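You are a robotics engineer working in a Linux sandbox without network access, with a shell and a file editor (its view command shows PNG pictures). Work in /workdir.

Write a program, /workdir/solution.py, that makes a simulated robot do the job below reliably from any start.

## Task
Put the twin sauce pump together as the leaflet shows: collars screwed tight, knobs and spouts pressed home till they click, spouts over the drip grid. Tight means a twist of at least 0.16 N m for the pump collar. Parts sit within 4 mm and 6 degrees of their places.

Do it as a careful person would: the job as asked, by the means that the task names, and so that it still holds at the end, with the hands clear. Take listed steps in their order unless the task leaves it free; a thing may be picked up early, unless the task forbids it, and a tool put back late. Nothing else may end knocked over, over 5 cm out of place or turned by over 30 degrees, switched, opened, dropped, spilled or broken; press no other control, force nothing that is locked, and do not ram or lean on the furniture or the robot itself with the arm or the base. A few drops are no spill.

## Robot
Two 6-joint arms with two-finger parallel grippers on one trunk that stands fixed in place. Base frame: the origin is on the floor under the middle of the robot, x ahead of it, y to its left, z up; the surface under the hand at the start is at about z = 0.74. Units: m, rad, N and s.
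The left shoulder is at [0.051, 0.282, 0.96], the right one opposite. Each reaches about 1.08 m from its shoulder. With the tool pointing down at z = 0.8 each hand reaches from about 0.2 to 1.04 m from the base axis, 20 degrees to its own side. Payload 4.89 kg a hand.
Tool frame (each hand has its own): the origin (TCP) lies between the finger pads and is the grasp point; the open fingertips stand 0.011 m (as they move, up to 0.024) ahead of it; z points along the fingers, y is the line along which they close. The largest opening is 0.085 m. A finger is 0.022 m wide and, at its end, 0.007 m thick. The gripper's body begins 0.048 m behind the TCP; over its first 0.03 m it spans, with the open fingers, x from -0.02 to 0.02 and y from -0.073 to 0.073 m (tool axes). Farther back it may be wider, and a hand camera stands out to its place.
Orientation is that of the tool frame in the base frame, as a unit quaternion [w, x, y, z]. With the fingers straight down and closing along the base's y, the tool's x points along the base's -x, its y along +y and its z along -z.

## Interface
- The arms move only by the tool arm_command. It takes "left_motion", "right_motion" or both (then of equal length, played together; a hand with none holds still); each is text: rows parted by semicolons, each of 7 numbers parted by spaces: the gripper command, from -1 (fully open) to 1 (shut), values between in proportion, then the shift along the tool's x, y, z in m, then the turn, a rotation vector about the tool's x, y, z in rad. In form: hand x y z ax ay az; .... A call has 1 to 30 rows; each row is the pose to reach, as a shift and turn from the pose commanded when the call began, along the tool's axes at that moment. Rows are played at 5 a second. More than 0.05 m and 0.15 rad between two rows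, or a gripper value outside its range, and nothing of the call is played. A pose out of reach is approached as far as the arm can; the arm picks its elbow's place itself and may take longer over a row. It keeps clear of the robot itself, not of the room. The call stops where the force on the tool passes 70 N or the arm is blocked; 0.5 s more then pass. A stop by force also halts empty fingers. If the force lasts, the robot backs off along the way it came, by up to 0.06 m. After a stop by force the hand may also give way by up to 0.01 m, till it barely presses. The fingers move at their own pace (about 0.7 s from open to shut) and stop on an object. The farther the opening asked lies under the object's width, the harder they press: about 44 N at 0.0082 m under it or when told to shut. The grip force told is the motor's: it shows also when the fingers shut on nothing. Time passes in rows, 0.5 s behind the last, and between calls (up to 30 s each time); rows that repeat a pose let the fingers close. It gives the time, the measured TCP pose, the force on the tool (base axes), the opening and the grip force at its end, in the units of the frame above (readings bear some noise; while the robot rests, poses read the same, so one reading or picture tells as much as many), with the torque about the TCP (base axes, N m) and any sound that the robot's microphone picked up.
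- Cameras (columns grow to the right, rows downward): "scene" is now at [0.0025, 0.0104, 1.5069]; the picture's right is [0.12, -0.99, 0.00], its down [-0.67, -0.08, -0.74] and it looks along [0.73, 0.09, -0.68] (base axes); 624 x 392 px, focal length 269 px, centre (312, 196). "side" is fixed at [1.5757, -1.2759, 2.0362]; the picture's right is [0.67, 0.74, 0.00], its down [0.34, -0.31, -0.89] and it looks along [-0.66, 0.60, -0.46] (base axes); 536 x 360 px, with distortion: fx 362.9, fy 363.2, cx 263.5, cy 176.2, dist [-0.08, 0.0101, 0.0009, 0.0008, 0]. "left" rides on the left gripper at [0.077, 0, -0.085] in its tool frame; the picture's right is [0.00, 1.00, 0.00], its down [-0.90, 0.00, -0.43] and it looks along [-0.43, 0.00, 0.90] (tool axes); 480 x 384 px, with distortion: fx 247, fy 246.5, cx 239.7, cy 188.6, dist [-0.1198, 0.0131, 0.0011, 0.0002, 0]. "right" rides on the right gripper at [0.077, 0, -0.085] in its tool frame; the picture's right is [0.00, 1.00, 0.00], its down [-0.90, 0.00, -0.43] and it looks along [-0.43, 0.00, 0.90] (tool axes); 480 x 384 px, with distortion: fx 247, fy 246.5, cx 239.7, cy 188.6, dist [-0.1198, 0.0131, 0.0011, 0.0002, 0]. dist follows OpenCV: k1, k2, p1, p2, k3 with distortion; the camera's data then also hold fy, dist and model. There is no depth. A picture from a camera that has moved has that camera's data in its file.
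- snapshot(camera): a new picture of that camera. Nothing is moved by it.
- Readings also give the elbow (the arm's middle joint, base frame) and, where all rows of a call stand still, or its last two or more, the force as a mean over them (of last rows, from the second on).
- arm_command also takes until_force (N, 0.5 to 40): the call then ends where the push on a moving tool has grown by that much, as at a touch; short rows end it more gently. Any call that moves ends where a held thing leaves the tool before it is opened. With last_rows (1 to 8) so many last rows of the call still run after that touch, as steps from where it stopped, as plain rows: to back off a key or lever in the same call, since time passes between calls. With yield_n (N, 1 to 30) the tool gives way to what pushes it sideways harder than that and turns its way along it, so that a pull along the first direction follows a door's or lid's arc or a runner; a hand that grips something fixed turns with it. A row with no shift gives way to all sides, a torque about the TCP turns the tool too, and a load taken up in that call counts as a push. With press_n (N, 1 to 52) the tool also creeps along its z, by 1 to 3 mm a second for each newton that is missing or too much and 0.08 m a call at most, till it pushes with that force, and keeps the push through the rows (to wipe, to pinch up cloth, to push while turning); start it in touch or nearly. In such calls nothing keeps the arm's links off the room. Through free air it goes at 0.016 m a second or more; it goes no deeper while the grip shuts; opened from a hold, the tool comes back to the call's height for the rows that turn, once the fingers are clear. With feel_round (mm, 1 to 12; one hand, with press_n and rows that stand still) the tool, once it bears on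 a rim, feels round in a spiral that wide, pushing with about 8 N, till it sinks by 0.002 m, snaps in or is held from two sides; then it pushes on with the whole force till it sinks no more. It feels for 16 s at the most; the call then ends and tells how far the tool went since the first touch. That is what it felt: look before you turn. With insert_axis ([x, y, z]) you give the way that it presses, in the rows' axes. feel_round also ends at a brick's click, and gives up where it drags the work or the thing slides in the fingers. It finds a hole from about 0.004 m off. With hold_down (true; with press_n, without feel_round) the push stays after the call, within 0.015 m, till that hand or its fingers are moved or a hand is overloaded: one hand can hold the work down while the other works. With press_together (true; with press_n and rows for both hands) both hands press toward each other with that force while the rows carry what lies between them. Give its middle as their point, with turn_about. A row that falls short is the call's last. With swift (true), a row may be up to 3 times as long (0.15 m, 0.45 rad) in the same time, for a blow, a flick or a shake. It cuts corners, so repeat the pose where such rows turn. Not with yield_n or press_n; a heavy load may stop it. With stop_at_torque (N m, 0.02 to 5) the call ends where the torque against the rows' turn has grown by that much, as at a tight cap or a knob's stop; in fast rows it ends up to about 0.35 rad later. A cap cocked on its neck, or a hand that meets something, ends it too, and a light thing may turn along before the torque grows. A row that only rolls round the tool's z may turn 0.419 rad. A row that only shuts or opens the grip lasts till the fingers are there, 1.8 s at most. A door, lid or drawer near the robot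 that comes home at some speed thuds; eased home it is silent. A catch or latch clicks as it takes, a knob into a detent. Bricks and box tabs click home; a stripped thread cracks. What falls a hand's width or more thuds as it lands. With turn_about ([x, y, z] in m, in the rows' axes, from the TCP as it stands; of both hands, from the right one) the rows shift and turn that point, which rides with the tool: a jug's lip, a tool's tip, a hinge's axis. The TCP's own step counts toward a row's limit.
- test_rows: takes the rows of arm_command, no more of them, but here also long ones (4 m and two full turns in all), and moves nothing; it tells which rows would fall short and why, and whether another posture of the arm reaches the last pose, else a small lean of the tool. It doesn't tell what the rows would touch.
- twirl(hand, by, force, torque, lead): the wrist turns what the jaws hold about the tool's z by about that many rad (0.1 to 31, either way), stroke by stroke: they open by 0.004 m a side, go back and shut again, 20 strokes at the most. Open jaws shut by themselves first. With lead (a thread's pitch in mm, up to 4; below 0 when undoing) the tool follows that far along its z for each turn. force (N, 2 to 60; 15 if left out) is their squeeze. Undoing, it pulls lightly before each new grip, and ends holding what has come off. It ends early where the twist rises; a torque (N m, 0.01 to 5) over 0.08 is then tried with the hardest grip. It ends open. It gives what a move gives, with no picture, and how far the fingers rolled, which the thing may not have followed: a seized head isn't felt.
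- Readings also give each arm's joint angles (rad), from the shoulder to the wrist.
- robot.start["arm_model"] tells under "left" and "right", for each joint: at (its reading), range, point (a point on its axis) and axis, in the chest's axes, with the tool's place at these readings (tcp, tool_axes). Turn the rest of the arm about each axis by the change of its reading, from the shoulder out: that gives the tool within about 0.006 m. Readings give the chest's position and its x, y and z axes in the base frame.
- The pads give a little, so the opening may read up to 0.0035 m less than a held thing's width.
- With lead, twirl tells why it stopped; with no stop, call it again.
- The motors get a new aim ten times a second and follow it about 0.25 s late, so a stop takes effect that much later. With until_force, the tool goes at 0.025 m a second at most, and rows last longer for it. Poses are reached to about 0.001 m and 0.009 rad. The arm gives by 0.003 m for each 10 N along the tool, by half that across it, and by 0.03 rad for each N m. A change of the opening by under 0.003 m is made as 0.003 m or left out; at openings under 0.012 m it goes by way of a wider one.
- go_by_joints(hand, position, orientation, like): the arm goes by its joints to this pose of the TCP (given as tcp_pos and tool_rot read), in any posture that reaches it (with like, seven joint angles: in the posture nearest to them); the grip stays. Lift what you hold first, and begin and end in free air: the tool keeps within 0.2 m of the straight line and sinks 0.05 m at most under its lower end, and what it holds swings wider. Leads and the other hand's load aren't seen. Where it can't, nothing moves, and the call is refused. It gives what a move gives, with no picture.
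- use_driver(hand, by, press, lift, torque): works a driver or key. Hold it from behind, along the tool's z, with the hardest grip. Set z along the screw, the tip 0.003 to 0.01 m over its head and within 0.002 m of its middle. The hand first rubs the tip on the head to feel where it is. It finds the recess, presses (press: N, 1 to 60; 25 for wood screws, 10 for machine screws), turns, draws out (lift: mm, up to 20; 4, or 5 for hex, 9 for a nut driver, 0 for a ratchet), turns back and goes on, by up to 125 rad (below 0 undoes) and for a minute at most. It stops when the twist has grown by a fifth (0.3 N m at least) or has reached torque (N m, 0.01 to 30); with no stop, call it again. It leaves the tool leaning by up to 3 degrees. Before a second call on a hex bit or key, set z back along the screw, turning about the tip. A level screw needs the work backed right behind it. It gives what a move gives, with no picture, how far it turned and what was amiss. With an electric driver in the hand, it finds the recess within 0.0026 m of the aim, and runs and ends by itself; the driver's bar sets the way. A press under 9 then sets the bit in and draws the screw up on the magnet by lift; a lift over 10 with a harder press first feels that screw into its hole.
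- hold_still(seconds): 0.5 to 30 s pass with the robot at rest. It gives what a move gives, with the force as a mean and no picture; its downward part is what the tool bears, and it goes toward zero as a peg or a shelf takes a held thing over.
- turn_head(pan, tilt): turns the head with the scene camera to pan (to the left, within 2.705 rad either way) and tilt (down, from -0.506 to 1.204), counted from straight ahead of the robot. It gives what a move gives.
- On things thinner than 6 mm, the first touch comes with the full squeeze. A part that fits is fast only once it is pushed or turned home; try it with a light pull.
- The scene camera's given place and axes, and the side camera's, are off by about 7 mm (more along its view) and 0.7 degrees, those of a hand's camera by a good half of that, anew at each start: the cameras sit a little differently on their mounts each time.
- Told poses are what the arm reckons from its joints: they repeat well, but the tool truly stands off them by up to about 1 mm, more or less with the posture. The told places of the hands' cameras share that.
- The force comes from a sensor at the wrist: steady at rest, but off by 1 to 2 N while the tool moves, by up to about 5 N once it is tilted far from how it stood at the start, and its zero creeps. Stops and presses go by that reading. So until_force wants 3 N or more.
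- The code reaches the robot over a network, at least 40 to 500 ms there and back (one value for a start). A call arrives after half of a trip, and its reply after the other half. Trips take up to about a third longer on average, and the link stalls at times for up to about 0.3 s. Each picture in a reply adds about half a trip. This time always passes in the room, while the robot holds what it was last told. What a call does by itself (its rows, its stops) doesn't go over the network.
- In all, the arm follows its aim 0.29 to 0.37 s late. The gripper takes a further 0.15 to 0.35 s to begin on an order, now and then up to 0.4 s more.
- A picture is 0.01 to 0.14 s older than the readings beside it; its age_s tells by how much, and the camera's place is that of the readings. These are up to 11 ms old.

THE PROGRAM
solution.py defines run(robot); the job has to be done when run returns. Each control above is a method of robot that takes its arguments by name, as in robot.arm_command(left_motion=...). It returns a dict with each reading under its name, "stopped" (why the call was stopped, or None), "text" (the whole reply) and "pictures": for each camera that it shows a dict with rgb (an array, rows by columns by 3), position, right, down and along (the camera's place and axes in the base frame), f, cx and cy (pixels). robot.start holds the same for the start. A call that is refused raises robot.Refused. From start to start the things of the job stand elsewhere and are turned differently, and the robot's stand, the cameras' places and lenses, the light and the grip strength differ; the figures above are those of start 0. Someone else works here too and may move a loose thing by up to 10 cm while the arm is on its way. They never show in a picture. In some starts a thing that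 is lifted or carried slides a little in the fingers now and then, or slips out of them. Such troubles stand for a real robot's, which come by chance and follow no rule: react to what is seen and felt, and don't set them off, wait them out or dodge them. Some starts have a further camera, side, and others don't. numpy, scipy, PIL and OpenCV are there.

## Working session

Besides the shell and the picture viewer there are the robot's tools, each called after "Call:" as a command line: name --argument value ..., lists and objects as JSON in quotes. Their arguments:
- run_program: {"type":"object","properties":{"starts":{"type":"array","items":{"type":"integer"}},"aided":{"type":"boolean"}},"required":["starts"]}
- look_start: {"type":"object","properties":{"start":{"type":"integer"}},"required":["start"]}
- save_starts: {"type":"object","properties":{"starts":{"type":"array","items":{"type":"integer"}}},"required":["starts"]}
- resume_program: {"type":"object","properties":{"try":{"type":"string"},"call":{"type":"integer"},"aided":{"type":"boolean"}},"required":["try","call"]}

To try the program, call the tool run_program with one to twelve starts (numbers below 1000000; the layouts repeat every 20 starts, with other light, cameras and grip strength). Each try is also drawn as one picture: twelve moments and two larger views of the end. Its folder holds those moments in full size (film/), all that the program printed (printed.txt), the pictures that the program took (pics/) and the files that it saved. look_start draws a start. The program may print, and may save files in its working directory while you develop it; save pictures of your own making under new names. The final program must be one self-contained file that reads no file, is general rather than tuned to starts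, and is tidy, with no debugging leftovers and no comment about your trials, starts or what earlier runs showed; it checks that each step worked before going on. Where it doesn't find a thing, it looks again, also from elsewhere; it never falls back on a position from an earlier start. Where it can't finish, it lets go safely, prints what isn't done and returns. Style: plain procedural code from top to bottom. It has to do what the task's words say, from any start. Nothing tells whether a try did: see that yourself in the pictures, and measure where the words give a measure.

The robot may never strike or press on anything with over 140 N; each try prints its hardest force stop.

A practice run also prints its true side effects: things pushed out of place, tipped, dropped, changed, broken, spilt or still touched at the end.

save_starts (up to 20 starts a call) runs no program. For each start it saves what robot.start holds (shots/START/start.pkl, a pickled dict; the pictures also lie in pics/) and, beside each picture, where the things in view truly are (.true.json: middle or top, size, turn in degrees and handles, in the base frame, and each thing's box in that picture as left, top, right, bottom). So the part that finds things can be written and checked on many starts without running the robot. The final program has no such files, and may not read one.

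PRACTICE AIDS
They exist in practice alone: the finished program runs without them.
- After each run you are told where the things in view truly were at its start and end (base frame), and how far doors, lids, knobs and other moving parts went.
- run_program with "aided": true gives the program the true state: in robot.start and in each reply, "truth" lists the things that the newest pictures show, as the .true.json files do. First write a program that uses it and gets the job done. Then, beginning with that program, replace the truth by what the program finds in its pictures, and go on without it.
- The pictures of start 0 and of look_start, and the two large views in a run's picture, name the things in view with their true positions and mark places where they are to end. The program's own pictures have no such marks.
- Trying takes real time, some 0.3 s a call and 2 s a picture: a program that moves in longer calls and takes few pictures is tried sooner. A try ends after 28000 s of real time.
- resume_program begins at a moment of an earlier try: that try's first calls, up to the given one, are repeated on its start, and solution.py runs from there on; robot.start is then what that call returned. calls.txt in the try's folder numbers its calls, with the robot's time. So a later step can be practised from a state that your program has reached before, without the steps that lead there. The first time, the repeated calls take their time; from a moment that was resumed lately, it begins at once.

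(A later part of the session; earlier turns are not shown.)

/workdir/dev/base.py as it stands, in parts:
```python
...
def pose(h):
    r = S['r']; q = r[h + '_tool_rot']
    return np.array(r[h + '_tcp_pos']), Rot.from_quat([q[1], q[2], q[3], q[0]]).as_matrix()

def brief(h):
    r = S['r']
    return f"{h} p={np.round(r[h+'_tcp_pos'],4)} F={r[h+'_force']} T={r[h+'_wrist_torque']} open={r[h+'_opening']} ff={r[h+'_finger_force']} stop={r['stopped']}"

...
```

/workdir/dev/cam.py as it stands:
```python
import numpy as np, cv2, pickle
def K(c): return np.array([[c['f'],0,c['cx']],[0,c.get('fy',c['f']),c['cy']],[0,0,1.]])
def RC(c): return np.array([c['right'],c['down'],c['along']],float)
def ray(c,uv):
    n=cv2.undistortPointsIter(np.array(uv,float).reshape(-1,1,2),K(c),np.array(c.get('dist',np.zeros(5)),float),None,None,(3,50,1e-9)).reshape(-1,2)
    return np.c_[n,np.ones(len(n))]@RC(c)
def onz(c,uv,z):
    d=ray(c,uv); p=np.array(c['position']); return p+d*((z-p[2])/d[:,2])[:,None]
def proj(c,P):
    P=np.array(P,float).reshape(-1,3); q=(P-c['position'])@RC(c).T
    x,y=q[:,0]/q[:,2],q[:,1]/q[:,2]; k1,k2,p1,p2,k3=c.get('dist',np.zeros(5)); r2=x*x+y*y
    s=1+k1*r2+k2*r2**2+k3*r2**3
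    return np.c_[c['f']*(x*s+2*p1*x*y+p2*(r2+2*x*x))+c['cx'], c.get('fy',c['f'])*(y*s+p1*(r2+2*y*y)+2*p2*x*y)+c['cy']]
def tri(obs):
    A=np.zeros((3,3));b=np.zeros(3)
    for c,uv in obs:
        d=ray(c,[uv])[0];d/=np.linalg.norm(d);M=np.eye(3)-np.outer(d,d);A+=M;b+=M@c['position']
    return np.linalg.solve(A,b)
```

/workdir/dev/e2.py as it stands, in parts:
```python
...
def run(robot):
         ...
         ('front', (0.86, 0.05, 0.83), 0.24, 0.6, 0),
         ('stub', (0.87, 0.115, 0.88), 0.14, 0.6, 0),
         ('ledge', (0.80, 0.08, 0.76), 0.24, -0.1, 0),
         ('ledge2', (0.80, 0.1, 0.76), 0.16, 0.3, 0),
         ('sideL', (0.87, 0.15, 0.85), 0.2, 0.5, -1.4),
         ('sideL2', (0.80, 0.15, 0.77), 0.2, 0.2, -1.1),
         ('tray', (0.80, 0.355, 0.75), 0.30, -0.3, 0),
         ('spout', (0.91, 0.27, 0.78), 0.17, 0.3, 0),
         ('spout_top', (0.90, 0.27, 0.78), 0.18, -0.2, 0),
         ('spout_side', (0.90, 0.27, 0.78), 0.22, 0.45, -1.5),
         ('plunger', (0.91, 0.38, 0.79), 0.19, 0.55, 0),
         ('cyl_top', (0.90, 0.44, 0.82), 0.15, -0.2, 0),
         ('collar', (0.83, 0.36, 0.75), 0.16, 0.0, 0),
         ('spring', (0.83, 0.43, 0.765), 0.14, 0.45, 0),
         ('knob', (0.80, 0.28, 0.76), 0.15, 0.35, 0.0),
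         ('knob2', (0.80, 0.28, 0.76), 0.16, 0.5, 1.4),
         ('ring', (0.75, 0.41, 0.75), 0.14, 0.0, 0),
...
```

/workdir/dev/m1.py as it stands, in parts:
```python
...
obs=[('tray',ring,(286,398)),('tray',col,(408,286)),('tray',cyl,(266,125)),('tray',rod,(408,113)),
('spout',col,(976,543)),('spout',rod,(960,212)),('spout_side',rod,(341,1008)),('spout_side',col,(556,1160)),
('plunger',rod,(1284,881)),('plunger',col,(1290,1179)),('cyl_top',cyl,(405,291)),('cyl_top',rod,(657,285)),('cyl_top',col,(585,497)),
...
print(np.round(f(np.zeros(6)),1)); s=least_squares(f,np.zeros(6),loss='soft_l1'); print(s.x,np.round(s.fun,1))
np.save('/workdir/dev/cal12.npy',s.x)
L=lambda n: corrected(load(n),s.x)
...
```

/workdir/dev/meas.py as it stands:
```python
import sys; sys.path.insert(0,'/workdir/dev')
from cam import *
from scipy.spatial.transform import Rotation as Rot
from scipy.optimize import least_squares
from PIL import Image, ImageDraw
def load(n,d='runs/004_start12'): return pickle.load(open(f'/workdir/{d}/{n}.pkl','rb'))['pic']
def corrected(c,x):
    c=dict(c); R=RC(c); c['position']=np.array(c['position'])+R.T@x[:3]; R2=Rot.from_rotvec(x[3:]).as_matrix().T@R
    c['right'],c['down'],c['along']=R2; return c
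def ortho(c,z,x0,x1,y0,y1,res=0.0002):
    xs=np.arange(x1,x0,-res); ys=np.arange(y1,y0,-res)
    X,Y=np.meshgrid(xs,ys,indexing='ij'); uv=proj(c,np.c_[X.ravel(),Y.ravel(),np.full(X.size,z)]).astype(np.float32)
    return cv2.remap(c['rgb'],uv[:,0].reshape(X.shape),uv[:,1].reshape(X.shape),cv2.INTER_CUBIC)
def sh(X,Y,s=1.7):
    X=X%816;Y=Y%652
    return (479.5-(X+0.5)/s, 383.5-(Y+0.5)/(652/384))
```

```bash
cd /workdir; cat > dev/m2.py <<'E'
from meas import *
x=np.load('/workdir/dev/cal12.npy'); L=lambda n: corrected(load(n),x)
def plane(c,o,a,b,na,nb,res=0.00015):
    A,B=np.meshgrid(np.arange(*na,res),np.arange(nb[1],nb[0],-res)); P=np.array(o)+A.reshape(-1,1)*a+B.reshape(-1,1)*b
    uv=proj(c,P).astype(np.float32); im=cv2.remap(c['rgb'],uv[:,0].reshape(A.shape),uv[:,1].reshape(A.shape),cv2.INTER_CUBIC)
    im=np.ascontiguousarray(im)
    for t in np.arange(np.ceil(na[0]*100),na[1]*100):
        X=int((t/100-na[0])/res); im[:,X]=im[:,X]//2+[0,127,0]; cv2.putText(im,f'{t*10:.0f}',(X+2,12),0,0.4,(255,255,0))
    for t in np.arange(np.ceil(nb[0]*100),nb[1]*100):
        Y=min(int((nb[1]-t/100)/res),len(im)-1); im[Y]=im[Y]//2+[0,127,0]; cv2.putText(im,f'{t*10:.0f}',(2,Y-2),0,0.4,(255,255,0))
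    return im
def T(*a): return np.round(tri([(L(n),sh(*uv)) for n,uv in a]),4)
print('knob top',T(('tray',(531,318)),('cyl_top',(751,535)),('collar',(1479,375)),('knob',(1247,947)),('knob2',(427,326)),('spout_side',(571,1009))))
X,Y,Z=np.eye(3)
ims=[plane(L('spout_side'),(0.91,0.27,0.744),X,Z,(-0.09,0.02),(-0.005,0.085)),
plane(L('knob2'),(0.81,0.27,0.744),X,Z,(-0.035,0.035),(-0.015,0.075)),
plane(L('plunger'),(0.91,0.355,0.744),-Y,Z,(-0.025,0.025),(-0.015,0.11),0.00015*125/90)]
h=min(len(i) for i in ims)
Image.fromarray(np.hstack([i[:h] for i in ims])).save('/workdir/pics/a.png')
print('table edge',onz(L('tray'),[sh(160,600),sh(400,615),sh(800,583),sh(175,220)],0.74))
print('tray',onz(L('tray'),[sh(408,560),sh(222,400),sh(596,400),sh(408,137)],0.748))
c=load('grid'); c2=load('grid2')
Image.fromarray(np.hstack([c['rgb'][::-1,::-1],c2['rgb'][::-1,::-1]])).resize((1632,652),Image.LANCZOS).save('/workdir/pics/b.png')
E
cd dev; python3 m2.py
```

```text
knob top [0.808  0.2705 0.7674]
table edge [[0.59126537 0.5433426  0.74      ]
 [0.59180573 0.36002019 0.74      ]
 [0.59215806 0.0336281  0.74      ]
 [0.89100774 0.54632045 0.74      ]]
tray [[0.63614501 0.35442147 0.748     ]
 [0.74711723 0.49152763 0.748     ]
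 [0.74861976 0.2180397  0.748     ]
 [0.95540838 0.35607588 0.748     ]]
```

View /workdir/pics/a.png

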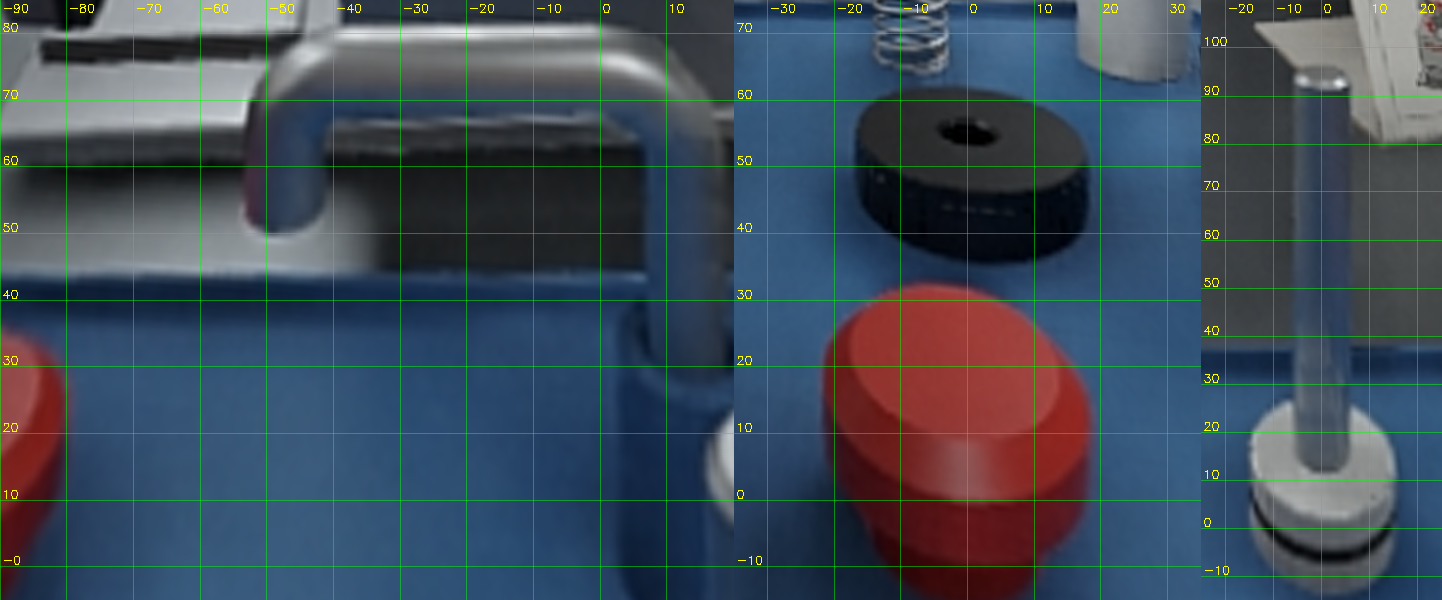

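View /workdir/pics/b.png

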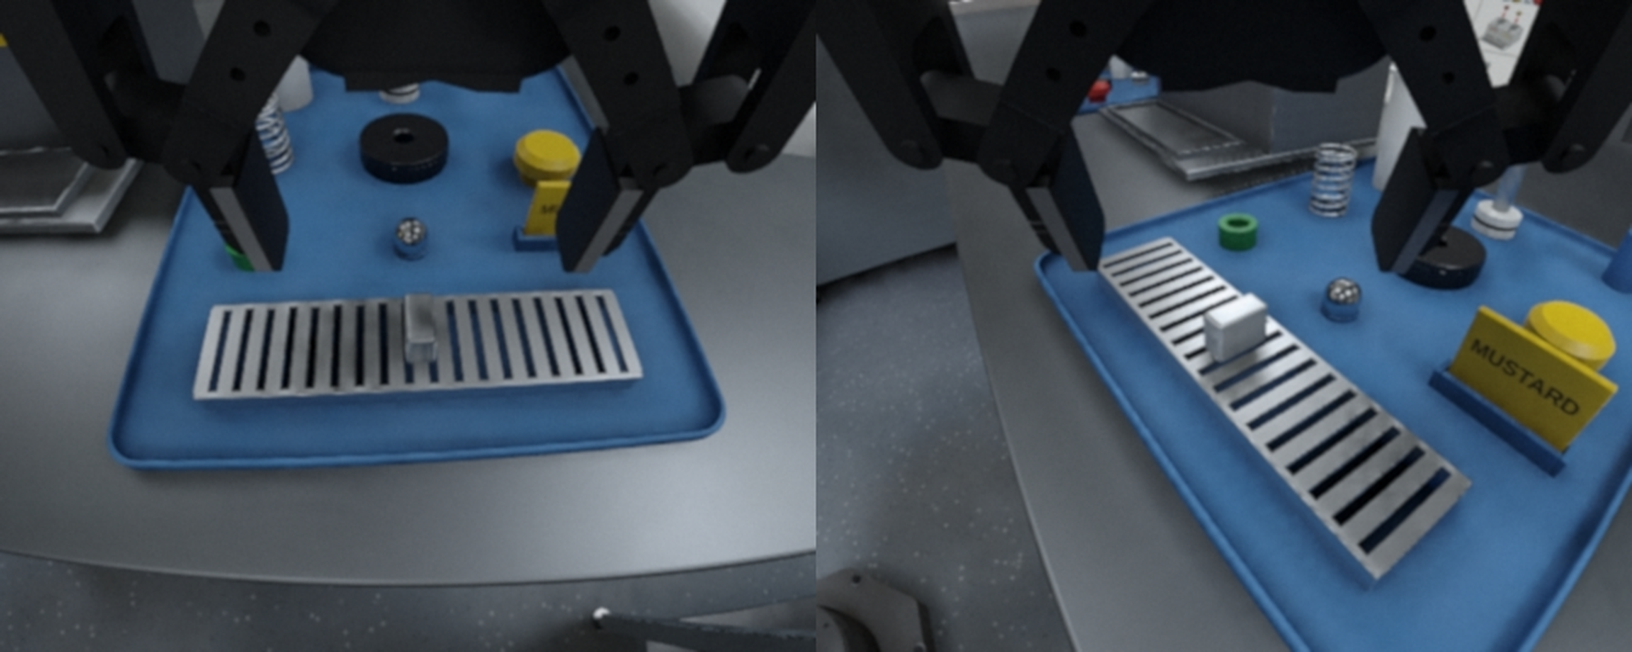

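```bash
cd /workdir
cat > dev/vis.py <<'E'
import numpy as np, cv2
from scipy.spatial.transform import Rotation as Rot

MM = 0.001
UP = np.array([0.0, 0.0, 1.0])
MOUNT = {'left': np.zeros(6), 'right': np.zeros(6), 'scene': np.zeros(6)}


def turn(vector):
    return Rot.from_rotvec(vector).as_matrix()


def tip_ahead(opening):
    """How far the fingertips stand ahead of the TCP at this opening."""
    return np.sqrt(0.0575 ** 2 - (opening / 2 - 0.0055) ** 2) - 0.033


def tool_pose(reply, hand):
    w, x, y, z = reply[hand + '_tool_rot']
    return np.array(reply[hand + '_tcp_pos']), Rot.from_quat([x, y, z, w]).as_matrix()


def make_view(pic, camera, reply):
    view = dict(camera=camera, rgb=pic['rgb'], image=cv2.GaussianBlur(pic['rgb'].astype(np.float32), (0, 0), 0.7),
                place=np.array(pic['position'], float), axes=np.array([pic['right'], pic['down'], pic['along']], float),
                focal=np.array([pic['f'], pic.get('fy', pic['f'])]), centre=np.array([pic['cx'], pic['cy']]),
                dist=np.array(pic.get('dist', np.zeros(5)), float))
    if camera != 'scene':
        view['tool'], view['opening'] = tool_pose(reply, camera), reply[camera + '_opening']
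    return view


def camera_pose(view, mount=None):
    mount = MOUNT[view['camera']] if mount is None else mount
    return view['place'] + mount[:3] @ view['axes'], turn(-mount[3:]) @ view['axes']


def project(view, points, mount=None):
    place, axes = camera_pose(view, mount)
    q = (points - place) @ axes.T
    depth = np.maximum(q[..., 2], 0.01)
    x, y = np.clip(q[..., 0] / depth, -3, 3), np.clip(q[..., 1] / depth, -3, 3)
    k1, k2, p1, p2, _ = view['dist']
    r2 = x * x + y * y
    gain = 1 + k1 * r2 + k2 * r2 * r2
    bent = np.stack([x * gain + 2 * p1 * x * y + p2 * (r2 + 2 * x * x), y * gain + p1 * (r2 + 2 * y * y) + 2 * p2 * x * y], -1)
    return bent * view['focal'] + view['centre']


def sample(image, pixels):
    flat = pixels.reshape(-1, pixels.shape[-2], 2).astype(np.float32)
    values = cv2.remap(image, flat, None, cv2.INTER_LINEAR, borderMode=cv2.BORDER_REPLICATE)
    return values.reshape(pixels.shape[:-1] + image.shape[2:])


def in_sight(view, points):
    """Which points lie in the picture and are not behind the camera's own gripper."""
    pixels = project(view, points)
    rows, columns = view['image'].shape[:2]
    seen = (pixels > 3).all(-1) & (pixels < [columns - 4, rows - 4]).all(-1)
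    if 'tool' in view:
        tcp, axes = view['tool']
        eye, local = (camera_pose(view)[0] - tcp) @ axes, (points - tcp) @ axes
        half, tip = view['opening'] / 2, tip_ahead(view['opening'])
        for x in (-0.012, -0.004, 0.004, 0.0125, 0.02):
            share = (eye[0] - x) / np.maximum(eye[0] - local[..., 0], 1e-6)
            y, z = (eye[k] + share * (local[..., k] - eye[k]) for k in (1, 2))
            back = tip + 0.0015 - z
            finger = (x < 0.015) & (back > 0) & (abs(y) > half - 0.0015) & (abs(y) < half + 0.010 + 0.35 * back)
            links = (back > 0.036) & (abs(y) < 0.08) & ((abs(y) > half - 0.0015 - 0.85 * (back - 0.036)) | (z < -0.045))
            seen &= ~((share < 1) & (finger | links))
    return seen


def outline(shape, eye):
    """Points and tangents (part frame) of the shape's edges as they show from the eye."""
    points, tangents = [], []
    eye = eye / MM
    for kind, *size in shape:
        if kind == 'circle':
            centre, radius, part = np.array(size[0], float), size[1], size[2]
            angle = np.linspace(0, 2 * np.pi, int(np.clip(radius * 3, 24, 56)), endpoint=False)
            out = np.c_[np.cos(angle), np.sin(angle), 0 * angle]
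            p, t = centre + radius * out, np.cross(UP, out)
            facing = ((eye - p) * out).sum(1) / np.linalg.norm(eye - p, axis=1)
            keep = {'all': facing > -2, 'near': facing > 0.03, 'far': facing < -0.03}[part]
            p, t = p[keep], t[keep]
        elif kind == 'ball':
            centre, radius = np.array(size[0], float), size[1]
            distance = np.linalg.norm(eye - centre)
            sight = (eye - centre) / distance
            a = np.cross(sight, [0.36, 0.93, 0])
            a /= np.linalg.norm(a)
            angle = np.linspace(0, 2 * np.pi, 40, endpoint=False)[:, None]
            out = np.cos(angle) * a + np.sin(angle) * np.cross(sight, a)
            p = centre + radius * (out * np.sqrt(1 - (radius / distance) ** 2) + sight * radius / distance)
            t = np.cross(sight, out)
        else:
            a, b = np.array(size[0], float), np.array(size[1], float)
            length = np.linalg.norm(b - a)
            way, count = (b - a) / length, int(np.clip(length / 2.5, 3, 30))
            p = a + (np.arange(count)[:, None] + 0.5) / count * (b - a)
            if kind == 'tube':
                sight = eye - a - ((eye - a) @ way) * way
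                distance = max(np.linalg.norm(sight), 1.01 * size[2])
                lean = size[2] / distance
                side = size[2] * np.sqrt(1 - lean ** 2) * np.cross(way, sight / distance)
                p = np.r_[p + side, p - side] + sight * lean ** 2
            elif len(size) > 2 and (eye - a) @ np.array(size[2]) <= 0:
                continue
            t = np.tile(way, (len(p), 1))
        points.append(p)
        tangents.append(t)
    return np.concatenate(points) * MM, np.concatenate(tangents)


def edge_samples(view, shape, place, axes):
    """The shape's visible edge points (part frame), their pixels and their normals in the picture."""
    points, tangents = outline(shape, (camera_pose(view)[0] - place) @ axes)
    world = place + points @ axes.T
    pixels = project(view, world)
    along = project(view, world + MM * tangents @ axes.T) - pixels
    along /= np.linalg.norm(along, axis=1, keepdims=True) + 1e-9
    seen = in_sight(view, world)
    return points[seen], pixels[seen], np.c_[along[:, 1], -along[:, 0]][seen]


def find_edges(view, pixels, normals, reach):
    """Offset (pixels) and weight of the nearest clear edge along each normal."""
    steps = np.arange(-reach - 1, reach + 1.01, 0.5)
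    line = pixels[:, None] + steps[None, :, None] * normals[:, None]
    aside = np.c_[-normals[:, 1], normals[:, 0]][:, None]
    colours = sum(sample(view['image'], line + k * aside) for k in (-1, 0, 1)) / 3
    slope = np.linalg.norm(colours[:, 2:] - colours[:, :-2], axis=2)
    steps = steps[1:-1]
    strength = slope / (slope + 14)
    peak = (slope[:, 1:-1] >= slope[:, :-2]) & (slope[:, 1:-1] > slope[:, 2:])
    merit = peak * strength[:, 1:-1] * np.exp(-0.5 * (steps[1:-1] / reach) ** 2)
    row, best = np.arange(len(pixels)), merit.argmax(1) + 1
    a, b, c = slope[row, best - 1], slope[row, best], slope[row, best + 1]
    offset = steps[best] + 0.25 * np.clip((a - c) / np.minimum(a - 2 * b + c, -1e-6), -1, 1)
    return offset, strength[row, best] * (merit.max(1) > 0) * (b > 3)
E
cat > dev/dbg.py <<'E'
import sys; sys.path.insert(0,'/workdir/dev')
import pickle
from vis import *
from PIL import Image
def lv(n,d='runs/004_start12',cam='left'):
    D=pickle.load(open(f'/workdir/{d}/{n}.pkl','rb')); return make_view(D['pic'],cam,D['r'])
def overlay(v,items,size=400,pad=12,full=False):
    px=[edge_samples(v,*it)[1] for it in items]; px=np.concatenate(px)
    if full or len(px)==0: c=np.array([240,192]); half=240
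    else: c=(px.min(0)+px.max(0))/2; half=(px.max(0)-px.min(0)).max()/2+pad
    s=size/(2*half); M=np.array([[-s,0,size/2+s*c[0]],[0,-s,size/2+s*c[1]]])
    im=cv2.warpAffine(v['rgb'],M,(size,size),flags=cv2.INTER_CUBIC)
    for p in px@M[:,:2].T+M[:,2]: cv2.circle(im,(int(p[0]*8),int(p[1]*8)),9,(0,255,0),-1,cv2.LINE_AA,3)
    return im
def grid(ims,cols,name='a'):
    ims=list(ims)
    while len(ims)%cols: ims.append(ims[0]*0)
    Image.fromarray(np.vstack([np.hstack(ims[i:i+cols]) for i in range(0,len(ims),cols)])).save(f'/workdir/pics/{name}.png')
E
cat > dev/m3.py <<'E'
from dbg import *
from scipy.optimize import least_squares
MOUNT['left'][:]=np.load('/workdir/dev/cal12.npy')
C=lambda z,r,p='all':('circle',(0,0,z),r,p)
W=lambda z0,z1,r:('tube',(0,0,z0),(0,0,z1),r)
def shapes(d):
    return dict(
 collar=([C(16,d['col_r']),C(0,d['col_r'],'near'),W(0,16,d['col_r']),C(16,d['col_h'])],(0.83,0.355),['tray','spout','spout_side','plunger','cyl_top','collar','spring','knob2','pan']),
 ring=([C(14,d['ring_r']),C(0,d['ring_r'],'near'),W(0,14,d['ring_r']),C(14,d['ring_h'])],(0.75,0.44),['tray','collar','ring','knob2']),
 cyl=([C(88,d['fl_r']),C(88,d['fl_h']),C(d['fl_z'],d['fl_r'],'near'),C(0,d['cyl_r'],'near'),W(0,60,d['cyl_r'])],(0.91,0.44),['tray','cyl_top','spring','plunger','knob2']),
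 plunger=([C(d['pis_z'],d['pis_r']),C(0,d['pis_r'],'near'),W(25,92,d['rod_r']),C(95,d['rod_t'])],(0.91,0.355),['tray','spout','spout_side','plunger','cyl_top','collar']),
 knob=([C(d['kz'],d['kt']),C(d['kz1'],d['kr'],'near'),C(d['kz2'],d['kr'],'near'),W(d['kz2'],d['kz1'],d['kr']),C(0,d['ks'],'near')],(d['kx']/1000,d['ky']/1000),['knob','knob2','spout_side','plunger','ring']),
 spout=([('tube',(0,0,d['ho_z']+8),(0,0,d['sz']-12),d['sr']),('tube',(-12,0,d['sz']),(d['sl']+12,0,d['sz']),d['sr']),('tube',(d['sl'],0,d['se']),(d['sl'],0,d['sz']-12),d['sr']),('circle',(d['sl'],0,d['se']),d['sr'],'near'),W(0,d['ho_z'],d['ho_r']),C(0,d['ho_r'],'near'),C(d['ho_z'],d['ho_r'],'near')],(d['sx']/1000,d['sy']/1000),['spout','spout_side','plunger','spout_top','stub','top_l','knob2']),
 ball=([('ball',(0,0,d['bz']),d['br'])],(0.75,0.355),['tray','collar','ring','knob','spring','pan','spout_side']))
d=dict(col_r=28,col_h=7,ring_r=12,ring_h=7,fl_r=22,fl_h=17,fl_z=85,cyl_r=18.5,pis_z=12,pis_r=15,rod_r=6,rod_t=5,kz=24,kt=16,kz1=19,kz2=12,kr=20,ks=12,kx=808,ky=270,ho_z=32,ho_r=9,sz=74,sr=6,sl=-60,se=54,sx=922,sy=270,bz=9.5,br=9.5)
keys=list(d); V={}
for reach in (4,3,2,1.5,1.5):
    obs=[]
    for name,(sh,xy,vs) in shapes(d).items():
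        for n in vs:
            v=V.setdefault(n,None) or lv(n); V[n]=v; pl=np.r_[xy,0.744]
            for k,el in enumerate(sh):
                pts,px,nn=edge_samples(v,[el],pl,np.eye(3))
                if len(pts)==0: continue
                off,w=find_edges(v,px,nn,reach); eye=camera_pose(v)[0]-pl
                allp=outline([el],eye)[0]; idx=[np.argmin(np.linalg.norm(allp-p,axis=1)) for p in pts]
                obs.append((name,k,v,idx,px+off[:,None]*nn,nn,w,len(allp),allp))
    x0=np.r_[[d[k] for k in keys],MOUNT['left']*1000]
    def f(x):
        dd=dict(zip(keys,x)); S=shapes(dd); m=x[-6:]/1000; r=[]
        for name,k,v,idx,t,nn,w,n0,allp in obs:
            pl=np.r_[S[name][1],0.744]; p=outline([S[name][0][k]],camera_pose(v,m)[0]-pl)[0]
            if len(p)!=n0: p=allp
            r.append(((project(v,pl+p[idx],m)-t)*nn).sum(1)*w)
        return np.concatenate(r)
    x=x0.copy()
    for it in range(2):
        r=f(x); J=np.array([(f(x+1e-3*e)-r)/1e-3 for e in np.eye(len(x))]).T; ww=1/(1+(r/0.4)**2)
        x-=np.linalg.solve(J.T@(J*ww[:,None])+1e-2*np.eye(len(x)),J.T@(r*ww))
    d=dict(zip(keys,x)); MOUNT['left'][:]=x[-6:]/1000
print({k:round(float(v),1) for k,v in d.items()},x[-6:].round(2),np.median(abs(r)))
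np.save('/workdir/dev/cal12.npy',MOUNT['left'])
S=shapes(d)
grid([overlay(V[n],[(S[p][0],np.r_[S[p][1],0.744],np.eye(3))]) for p,n in [('collar','collar'),('ring','ring'),('cyl','cyl_top'),('plunger','spout'),('knob','knob2'),('spout','spout_side'),('spout','plunger'),('ball','ring')]],4)
E
cd dev; time python3 m3.py
```

```text
{'col_r': 27.9, 'col_h': 7.5, 'ring_r': 11.8, 'ring_h': 6.6, 'fl_r': 22.3, 'fl_h': 17.1, 'fl_z': 87.6, 'cyl_r': 18.5, 'pis_z': 10.1, 'pis_r': 14.4, 'rod_r': 5.9, 'rod_t': 5.1, 'kz': 22.5, 'kt': 15.2, 'kz1': 18.3, 'kz2': 10.3, 'kr': 19.1, 'ks': 13.7, 'kx': 808.2, 'ky': 269.1, 'ho_z': 32.7, 'ho_r': 10.0, 'sz': 73.8, 'sr': 5.8, 'sl': -61.2, 'se': 53.9, 'sx': 920.8, 'sy': 269.5, 'bz': 8.7, 'br': 8.9} [-0.62  0.27 -2.88  4.53  2.5  -3.44] 0.2387926484688936
real	0m9.046s
user	0m9.997s
sys	0m0.151s
```

View /workdir/pics/a.png

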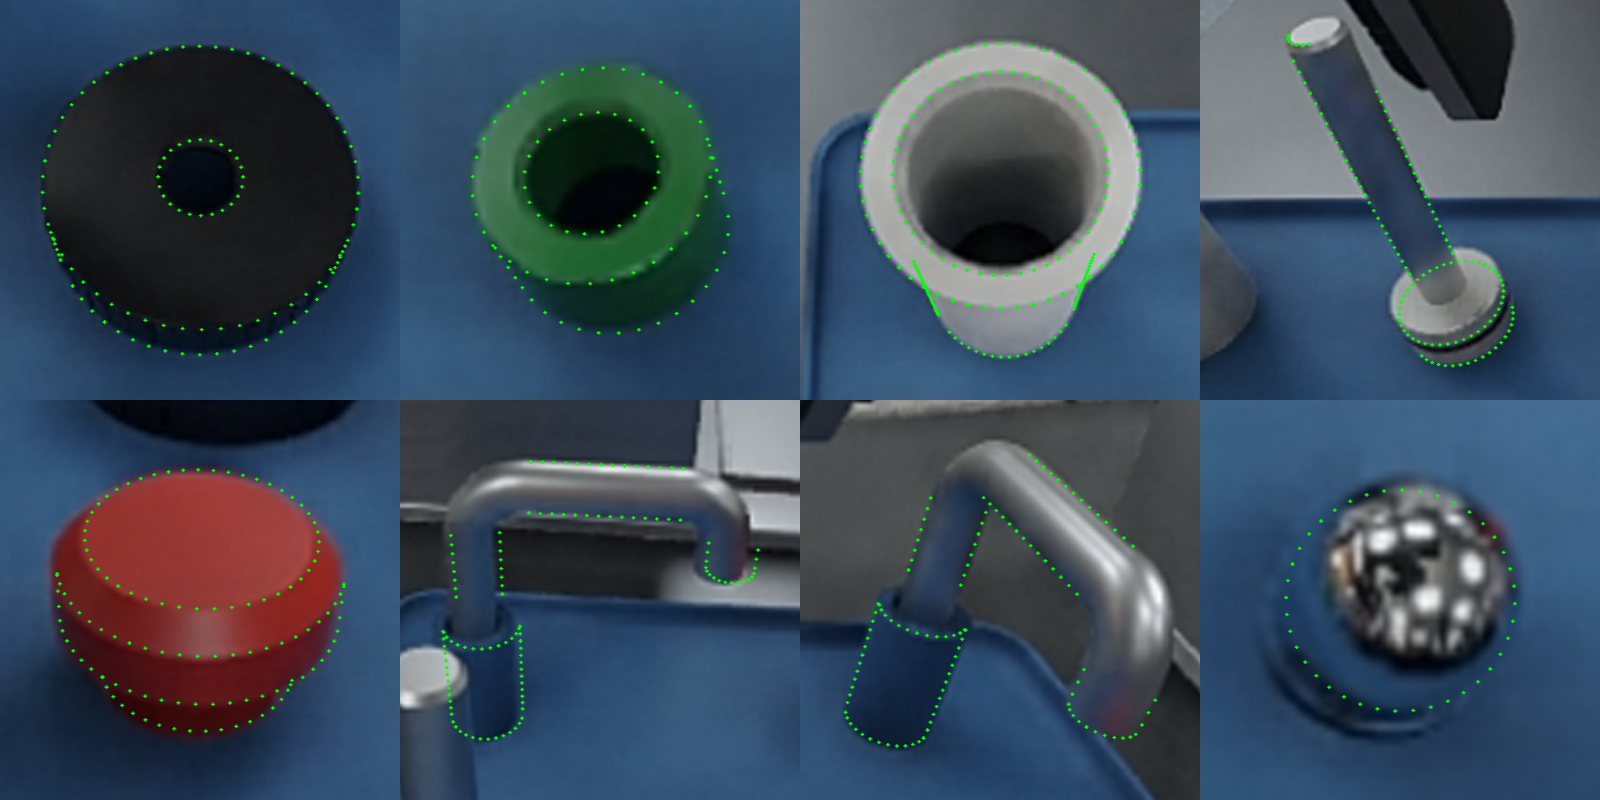

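```bash
cd /workdir; cat >> dev/dbg.py <<'E'
def plane(v,o,a,b,na,nb,res=0.2,tick=10):
    A,B=np.meshgrid(np.arange(*na,res),np.arange(nb[1],nb[0],-res)); P=np.array(o)+MM*(A[...,None]*a+B[...,None]*b)
    im=np.ascontiguousarray(cv2.remap(v['rgb'],project(v,P).astype(np.float32),None,cv2.INTER_CUBIC))
    for t in np.arange(np.ceil(na[0]/tick),na[1]/tick)*tick:
        X=int((t-na[0])/res); im[:,X]=im[:,X]*0.7+[0,76,0]; cv2.putText(im,f'{t:.0f}',(X+2,12),0,0.35,(255,255,0))
    for t in np.arange(np.ceil(nb[0]/tick),nb[1]/tick)*tick:
        Y=min(int((nb[1]-t)/res),len(im)-1); im[Y]=im[Y]*0.7+[0,76,0]; cv2.putText(im,f'{t:.0f}',(2,Y-2),0,0.35,(255,255,0))
    return im
def pack(ims,W=1600,name='a'):
    x=y=h=0; out=np.zeros((3000,W,3),np.uint8)
    for im in ims:
        if x+im.shape[1]>W: x=0;y+=h+4;h=0
        out[y:y+im.shape[0],x:x+im.shape[1]]=im; x+=im.shape[1]+4; h=max(h,im.shape[0])
    Image.fromarray(out[:y+h]).save(f'/workdir/pics/{name}.png')
E
cat > dev/m4.py <<'E'
from dbg import *
MOUNT['left'][:]=np.load('/workdir/dev/cal12.npy')
R=turn([0,0,np.radians(-3.2)]); U,V,Z=R.T; c=np.array([0.877,0.049,0.74])
pack([plane(lv('top_l'),c+0.147*Z,-V,U,(-105,-25),(15,112),0.17),plane(lv('top_l'),c+0.151*Z,-V,U,(-90,-40),(-35,62),0.17),plane(lv('sideL'),c+0.065*V,-U,Z,(-110,30),(110,207),0.17),
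plane(lv('front'),c-0.025*U,-V,Z,(-140,140),(80,145),0.18),
plane(lv('ledge'),c+0.020*Z,-V,U,(-140,140),(-112,-22),0.18)])
E
cd dev; python3 m4.py
```

```text
(no output)
```

View /workdir/pics/a.png

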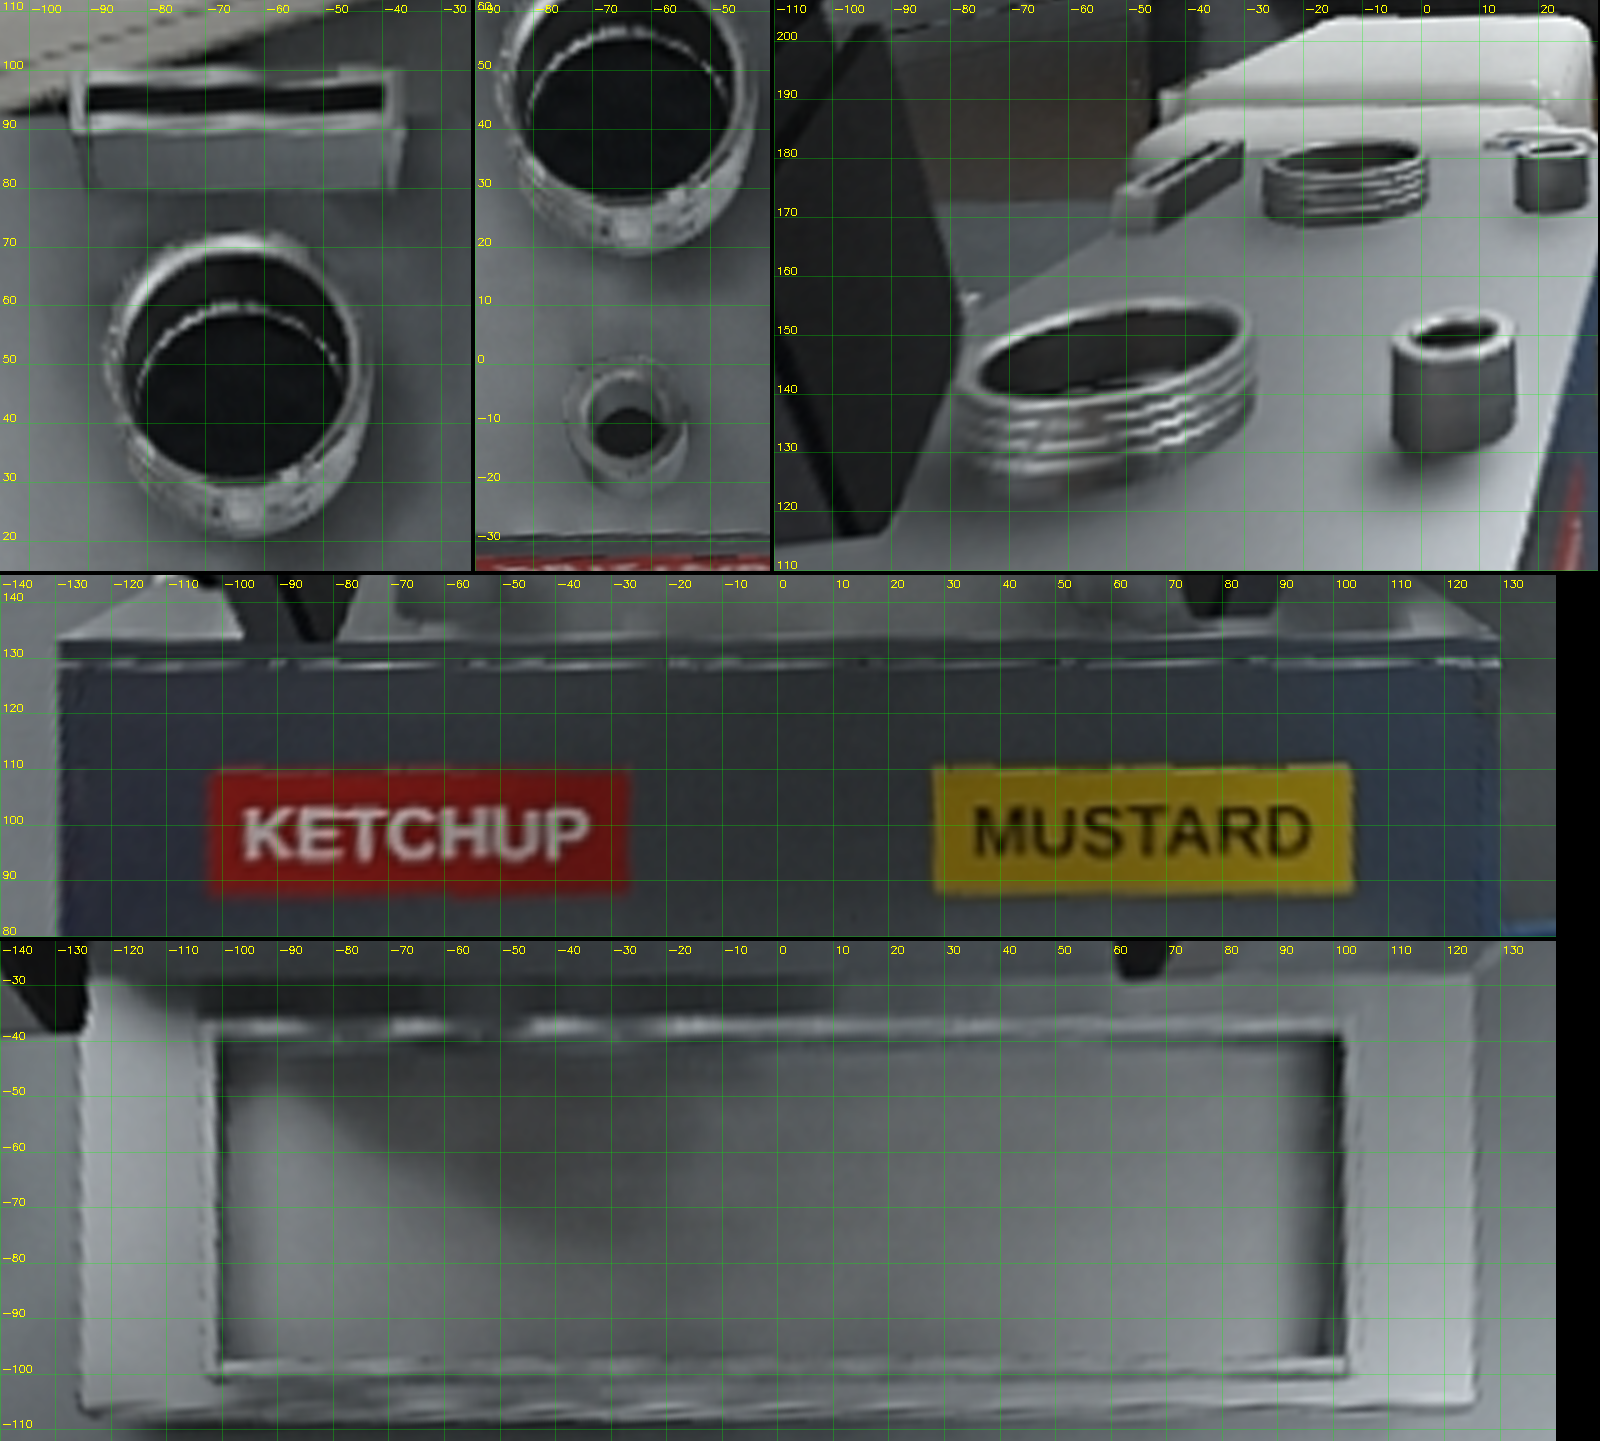

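```bash
cd /workdir; cat > dev/bundle.py <<'E'
from dbg import *
import copy
def bundle(d,shapes,V,reaches=(4,3,2,1.5,1.5),intr=False,perview=0.0,fixed=(),verbose=True):
    keys=[k for k in d if k not in fixed]; names=list(V); cams=sorted({v['camera'] for v in V.values()})
    ex=np.zeros(3*len(cams)+6*len(names)); base={n:copy.copy(v) for n,v in V.items()}
    nk=len(keys); nc=len(cams)
    def setv(x):
        out={}
        for i,n in enumerate(names):
            v=dict(base[n]); ci=cams.index(v['camera']); e=x[nk+6*nc+3*ci:][:3]; pv=x[nk+9*nc+6*i:][:6]
            v['focal']=v['focal']+e[:2]; v['dist']=v['dist']+[e[2]/100,0,0,0,0]
            v['place']=v['place']+pv[:3]*MM; v['axes']=v['axes']@turn(pv[3:]*MM).T; out[n]=v
        return out,{c:x[nk+6*i:][:6]*MM for i,c in enumerate(cams)}
    x=np.r_[[d[k] for k in keys],np.concatenate([MOUNT[c]*1000 for c in cams]),ex]; x0=x.copy()
    prior=np.r_[np.full(nk,1e-2),np.full(6*nc,1e-3),np.full(3*nc,1e-3 if intr else 1e6),np.tile([1,1,1,.3,.3,.3],len(names))*(3/perview**2 if perview else 1e6)]
    for reach in reaches:
        W,m=setv(x); obs={n:[] for n in names}
        for c in cams: MOUNT[c][:]=m[c]
        S=shapes({**d,**dict(zip(keys,x))})
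        for name,(sh,pl,ax,vs) in S.items():
            for n in vs:
                v=W[n]; eye=(camera_pose(v)[0]-pl)@ax
                for k,el in enumerate(sh):
                    try: pts,px,nn=edge_samples(v,[el],pl,ax)
                    except ValueError: continue
                    if len(pts)==0: continue
                    off,w=find_edges(v,px,nn,reach); allp=outline([el],eye)[0]
                    idx=np.linalg.norm(allp[None]-pts[:,None],axis=2).argmin(1)
                    obs[n].append((name,k,idx,px+off[:,None]*nn,nn,w,allp,eye))
        cache={}
        def world(S,n):
            P=[]
            for name,k,idx,t,nn,w,allp,eye in obs[n]:
                sh,pl,ax,_=S[name]; key=(n,name,k,repr(sh[k]))
                if key not in cache:
                    p=outline([sh[k]],eye)[0]; cache[key]=(p if len(p)==len(allp) else allp)[idx]
                P.append(pl+cache[key]@ax.T)
            return np.concatenate(P)
        O={n:[np.concatenate([o[j] for o in obs[n]]) for j in (3,4,5)] for n in names}
        def f(x,P=None):
            if P is None:
                S=shapes({**d,**dict(zip(keys,x))}); P={n:world(S,n) for n in names}
            W,m=setv(x)
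            return np.concatenate([((project(W[n],P[n],m[W[n]['camera']])-O[n][0])*O[n][1]).sum(1)*O[n][2] for n in names]),P
        r,P=f(x); J=np.array([(f(x+1e-2*e,P if i>=nk else None)[0]-r)/1e-2 if prior[i]<1e5 else 0*r for i,e in enumerate(np.eye(len(x)))]).T
        dx=0*x
        for it in range(6):
            ww=1/(1+((r+J@dx)/(0.2*reach))**2)
            dx=-np.linalg.solve(J.T@(J*ww[:,None])+np.diag(prior),J.T@(r*ww)+prior*(x-x0))
        x+=dx
    W,m=setv(x); V.update(W); d.update(zip(keys,x))
    for c in cams: MOUNT[c][:]=m[c]
    print(' '.join(f'{k}={d[k]:.1f}' for k in keys)); print('mount',x[nk:nk+6*nc].round(2),'intr',x[nk+6*nc:nk+9*nc].round(2),'med',np.median(abs(r)).round(3))
    if perview and verbose:
        for i,n in enumerate(names): print('  ',n,x[nk+9*nc+6*i:][:6].round(1))
    return shapes(d)
C=lambda z,r,p='all',c=(0,0):('circle',(*c,z),r,p)
W=lambda z0,z1,r,c=(0,0):('tube',(*c,z0),(*c,z1),r)
def L(*p,n=None): return [('line',a,b)+((n,) if n else ()) for a,b in zip(p,p[1:])]
def rect(u0,u1,v0,v1,z): return L((u0,v0,z),(u1,v0,z),(u1,v1,z),(u0,v1,z),(u0,v0,z))
E
cat > dev/m5.py <<'E'
from bundle import *
MOUNT['left'][:]=np.load('/workdir/dev/cal12.npy')
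I=np.eye(3)
def shapes(d):
    g=type('g',(),d); at=lambda x,y:np.array([x/1000,y/1000,0.744])
    st=L((g.uf,g.hw,g.zt),(g.uf,-g.hw,g.zt))+L((g.uf,g.hw,g.zt),(105,g.hw,g.zt))+L((g.uf,-g.hw,g.zt),(105,-g.hw,g.zt))
    for s in (1,-1):
        a,b=s*g.nv-g.lw,s*g.nv+g.lw
        st+=L((g.ul,a,g.l0),(g.ul,b,g.l0),(g.ul,b,g.l1),(g.ul,a,g.l1),(g.ul,a,g.l0),n=(-1,0,0))
        st+=[C(g.nz,g.nr,'all',(g.nu,s*g.nv)),W(137,148,g.sor,(g.su,s*g.nv)),C(g.zt,g.sor,'near',(g.su,s*g.nv)),C(g.soz,g.sor,'all',(g.su,s*g.nv))]
        st+=rect(g.tu-g.tw,g.tu+g.tw,s*g.nv-g.tl,s*g.nv+g.tl,g.tz)
    led=L((-30,g.pw,g.pz),(g.pf,g.pw,g.pz),(g.pf,-g.pw,g.pz),(-30,-g.pw,g.pz))+L((g.f0,g.fw,g.fz),(g.f1,g.fw,g.fz),(g.f1,-g.fw,g.fz),(g.f0,-g.fw,g.fz))
    sp=np.array([g.stx/1000,g.sty/1000,0.74]); sR=turn([0,0,np.radians(g.yaw/10)])
    return dict(
 collar=([C(16,g.col_r),C(0,g.col_r,'near'),W(0,16,g.col_r)],at(830,355),I,['tray','spout','spout_side','plunger','cyl_top','collar','spring','knob2','pan','top_l']),
 ring=([C(14,g.ring_r),C(0,g.ring_r,'near'),W(0,14,g.ring_r)],at(750,440),I,['tray','collar','ring','knob2']),
 cyl=([C(88,g.fl_r),C(88,g.fl_h),C(0,g.cyl_r,'near'),W(0,50,g.cyl_r)],at(910,440),I,['tray','cyl_top','spring','plunger','knob2']),
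 plunger=([C(g.pis_z,g.pis_r,'far'),W(0,12,g.pis_r),W(25,92,g.rod_r),C(95,g.rod_t)],at(910,355),I,['tray','spout','spout_side','plunger','cyl_top','collar','top_l']),
 knob=([C(g.kz,g.kt),C(g.kz1,g.kr,'near'),C(g.kz2,g.kr,'near'),W(g.kz2,g.kz1,g.kr)],at(g.kx,g.ky),I,['knob','knob2','spout_side','plunger','ring','top_l','ledge','sideL2','front','top_m']),
 spout=([('tube',(0,0,g.ho_z+8),(0,0,g.sz-12),g.sr),('tube',(-12,0,g.sz),(g.sl+12,0,g.sz),g.sr),('tube',(g.sl,0,g.se),(g.sl,0,g.sz-12),g.sr),('circle',(g.sl,0,g.se),g.sr,'near'),W(0,g.ho_z,g.ho_r),C(0,g.ho_r,'near'),C(g.ho_z,g.ho_r,'near')],at(g.sx,g.sy),I,['spout','spout_side','plunger','spout_top','stub','top_l','knob2','front']),
 station=(st,sp,sR,['top_l','top_r','top_m','front','stub','sideL','ledge','spout_side']),
 ledge=(led,sp,sR,['top_l','top_m','front','ledge','ledge2','sideL','sideL2']),
 pan=(rect(-g.pa,g.pa,-g.pb,g.pb,g.ph),at(685,355),I,['pan','tray','ring']),
 sign=(rect(-2,2,-g.sgw,g.sgw,g.sgh)+L((-2,g.sgw,12),(-2,g.sgw,40))+L((-2,-g.sgw,12),(-2,-g.sgw,40)),at(750,270),I,['knob','knob2','spout_side']))
d=dict(col_r=28,ring_r=12,fl_r=22,fl_h=17,cyl_r=18.5,pis_z=13,pis_r=15,rod_r=6,rod_t=5,kz=23,kt=15.2,kz1=18.5,kz2=10.5,kr=19,kx=808,ky=270,ho_z=32,ho_r=10,sz=74,sr=6,sl=-61,se=54,sx=921,sy=270,
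 uf=-25,hw=130,zt=135,nv=65,lw=37.5,ul=-25.5,l0=88,l1=111,nz=147,nr=19.5,nu=51,sor=10.5,su=-8,soz=151,tu=97,tw=2.5,tl=26,tz=145,pw=130,pz=14,pf=-105,f0=-98,f1=-38,fw=101.5,fz=20,stx=877,sty=49,yaw=-30,pa=28,pb=100,ph=20,sgw=25,sgh=42)
V={n:lv(n) for s in shapes(d).values() for n in s[3]}
for v in V.values(): v['centre']=v['centre']-0.5
S=bundle(d,shapes,V,intr=True,perview=0.5,fixed=('pf',))
grid([overlay(V[n],[S[p][:3] for p in ps],size=800) for ps,n in [(['station','ledge'],'top_l'),(['station','ledge'],'sideL')]],2)
E
cd dev; time python3 m5.py
```

```text
col_r=27.9 ring_r=11.8 fl_r=22.3 fl_h=17.0 cyl_r=18.5 pis_z=16.1 pis_r=14.6 rod_r=5.9 rod_t=4.7 kz=23.9 kt=15.1 kz1=19.4 kz2=11.4 kr=18.8 kx=807.5 ky=269.6 ho_z=33.3 ho_r=10.5 sz=74.2 sr=5.9 sl=-60.7 se=54.2 sx=920.8 sy=269.6 uf=-26.0 hw=130.4 zt=134.2 nv=65.3 lw=37.8 ul=-26.4 l0=88.4 l1=111.1 nz=147.2 nr=19.2 nu=49.0 sor=10.3 su=-8.9 soz=150.0 tu=95.4 tw=2.3 tl=25.8 tz=145.8 pw=129.2 pz=12.8 f0=-98.1 f1=-39.9 fw=101.8 fz=19.5 stx=878.8 sty=48.0 yaw=-30.3 pa=27.5 pb=99.4 ph=19.9 sgw=24.5 sgh=41.6
mount [-1.37  0.4  -3.23  5.18  1.89 -3.67] intr [ 0.6   1.07 -0.11] med 0.164
   tray [-0.4  0.1 -0.1  0.   0.4  0. ]
   spout [-0.3  0.3  0.1  0.2  0.1  0.2]
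   spout_side [-1.5  0.1  0.2 -0.   0.8 -0.6]
   plunger [-0.3  0.6  0.2  0.2  0.   0.3]
   cyl_top [-0.4  0.5 -0.2  0.2  0.3  0. ]
   collar [-0.4  0.3 -0.   0.2  0.2  0.1]
   spring [ 0.   0.2  0.2 -0.  -0.1  0.1]
   knob2 [-0.3  0.9  0.6  0.6  0.1  0.5]
   pan [-0.   0.1 -0.   0.1  0.   0.1]
   top_l [ 0.2  0.2  0.1  0.2 -0.2  0.2]
   ring [-0.4  0.2 -0.1  0.1  0.2  0. ]
   knob [-0.3  0.2 -0.2  0.1  0.1  0. ]
   ledge [ 0.1 -0.2 -0.1 -0.2 -0.  -0.1]
   sideL2 [-0.7 -0.2 -0.2  0.   0.4 -0.2]
   front [ 0.   0.   0.4  0.1 -0.4 -0. ]
   top_m [ 0.3 -0.3  0.  -0.1 -0.4 -0.2]
   spout_top [ 0.1  0.1  0.   0.1 -0.   0. ]
   stub [ 0.1  0.2  0.2  0.2 -0.1  0. ]
   top_r [ 0.4 -0.3 -0.2 -0.2 -0.1 -0. ]
   sideL [-0.9  0.1 -0.3  0.3  0.4 -0.7]
   ledge2 [ 0.2  0.2 -0.1  0.2 -0.   0.1]
real	0m4.366s
user	0m5.160s
sys	0m0.108s
```

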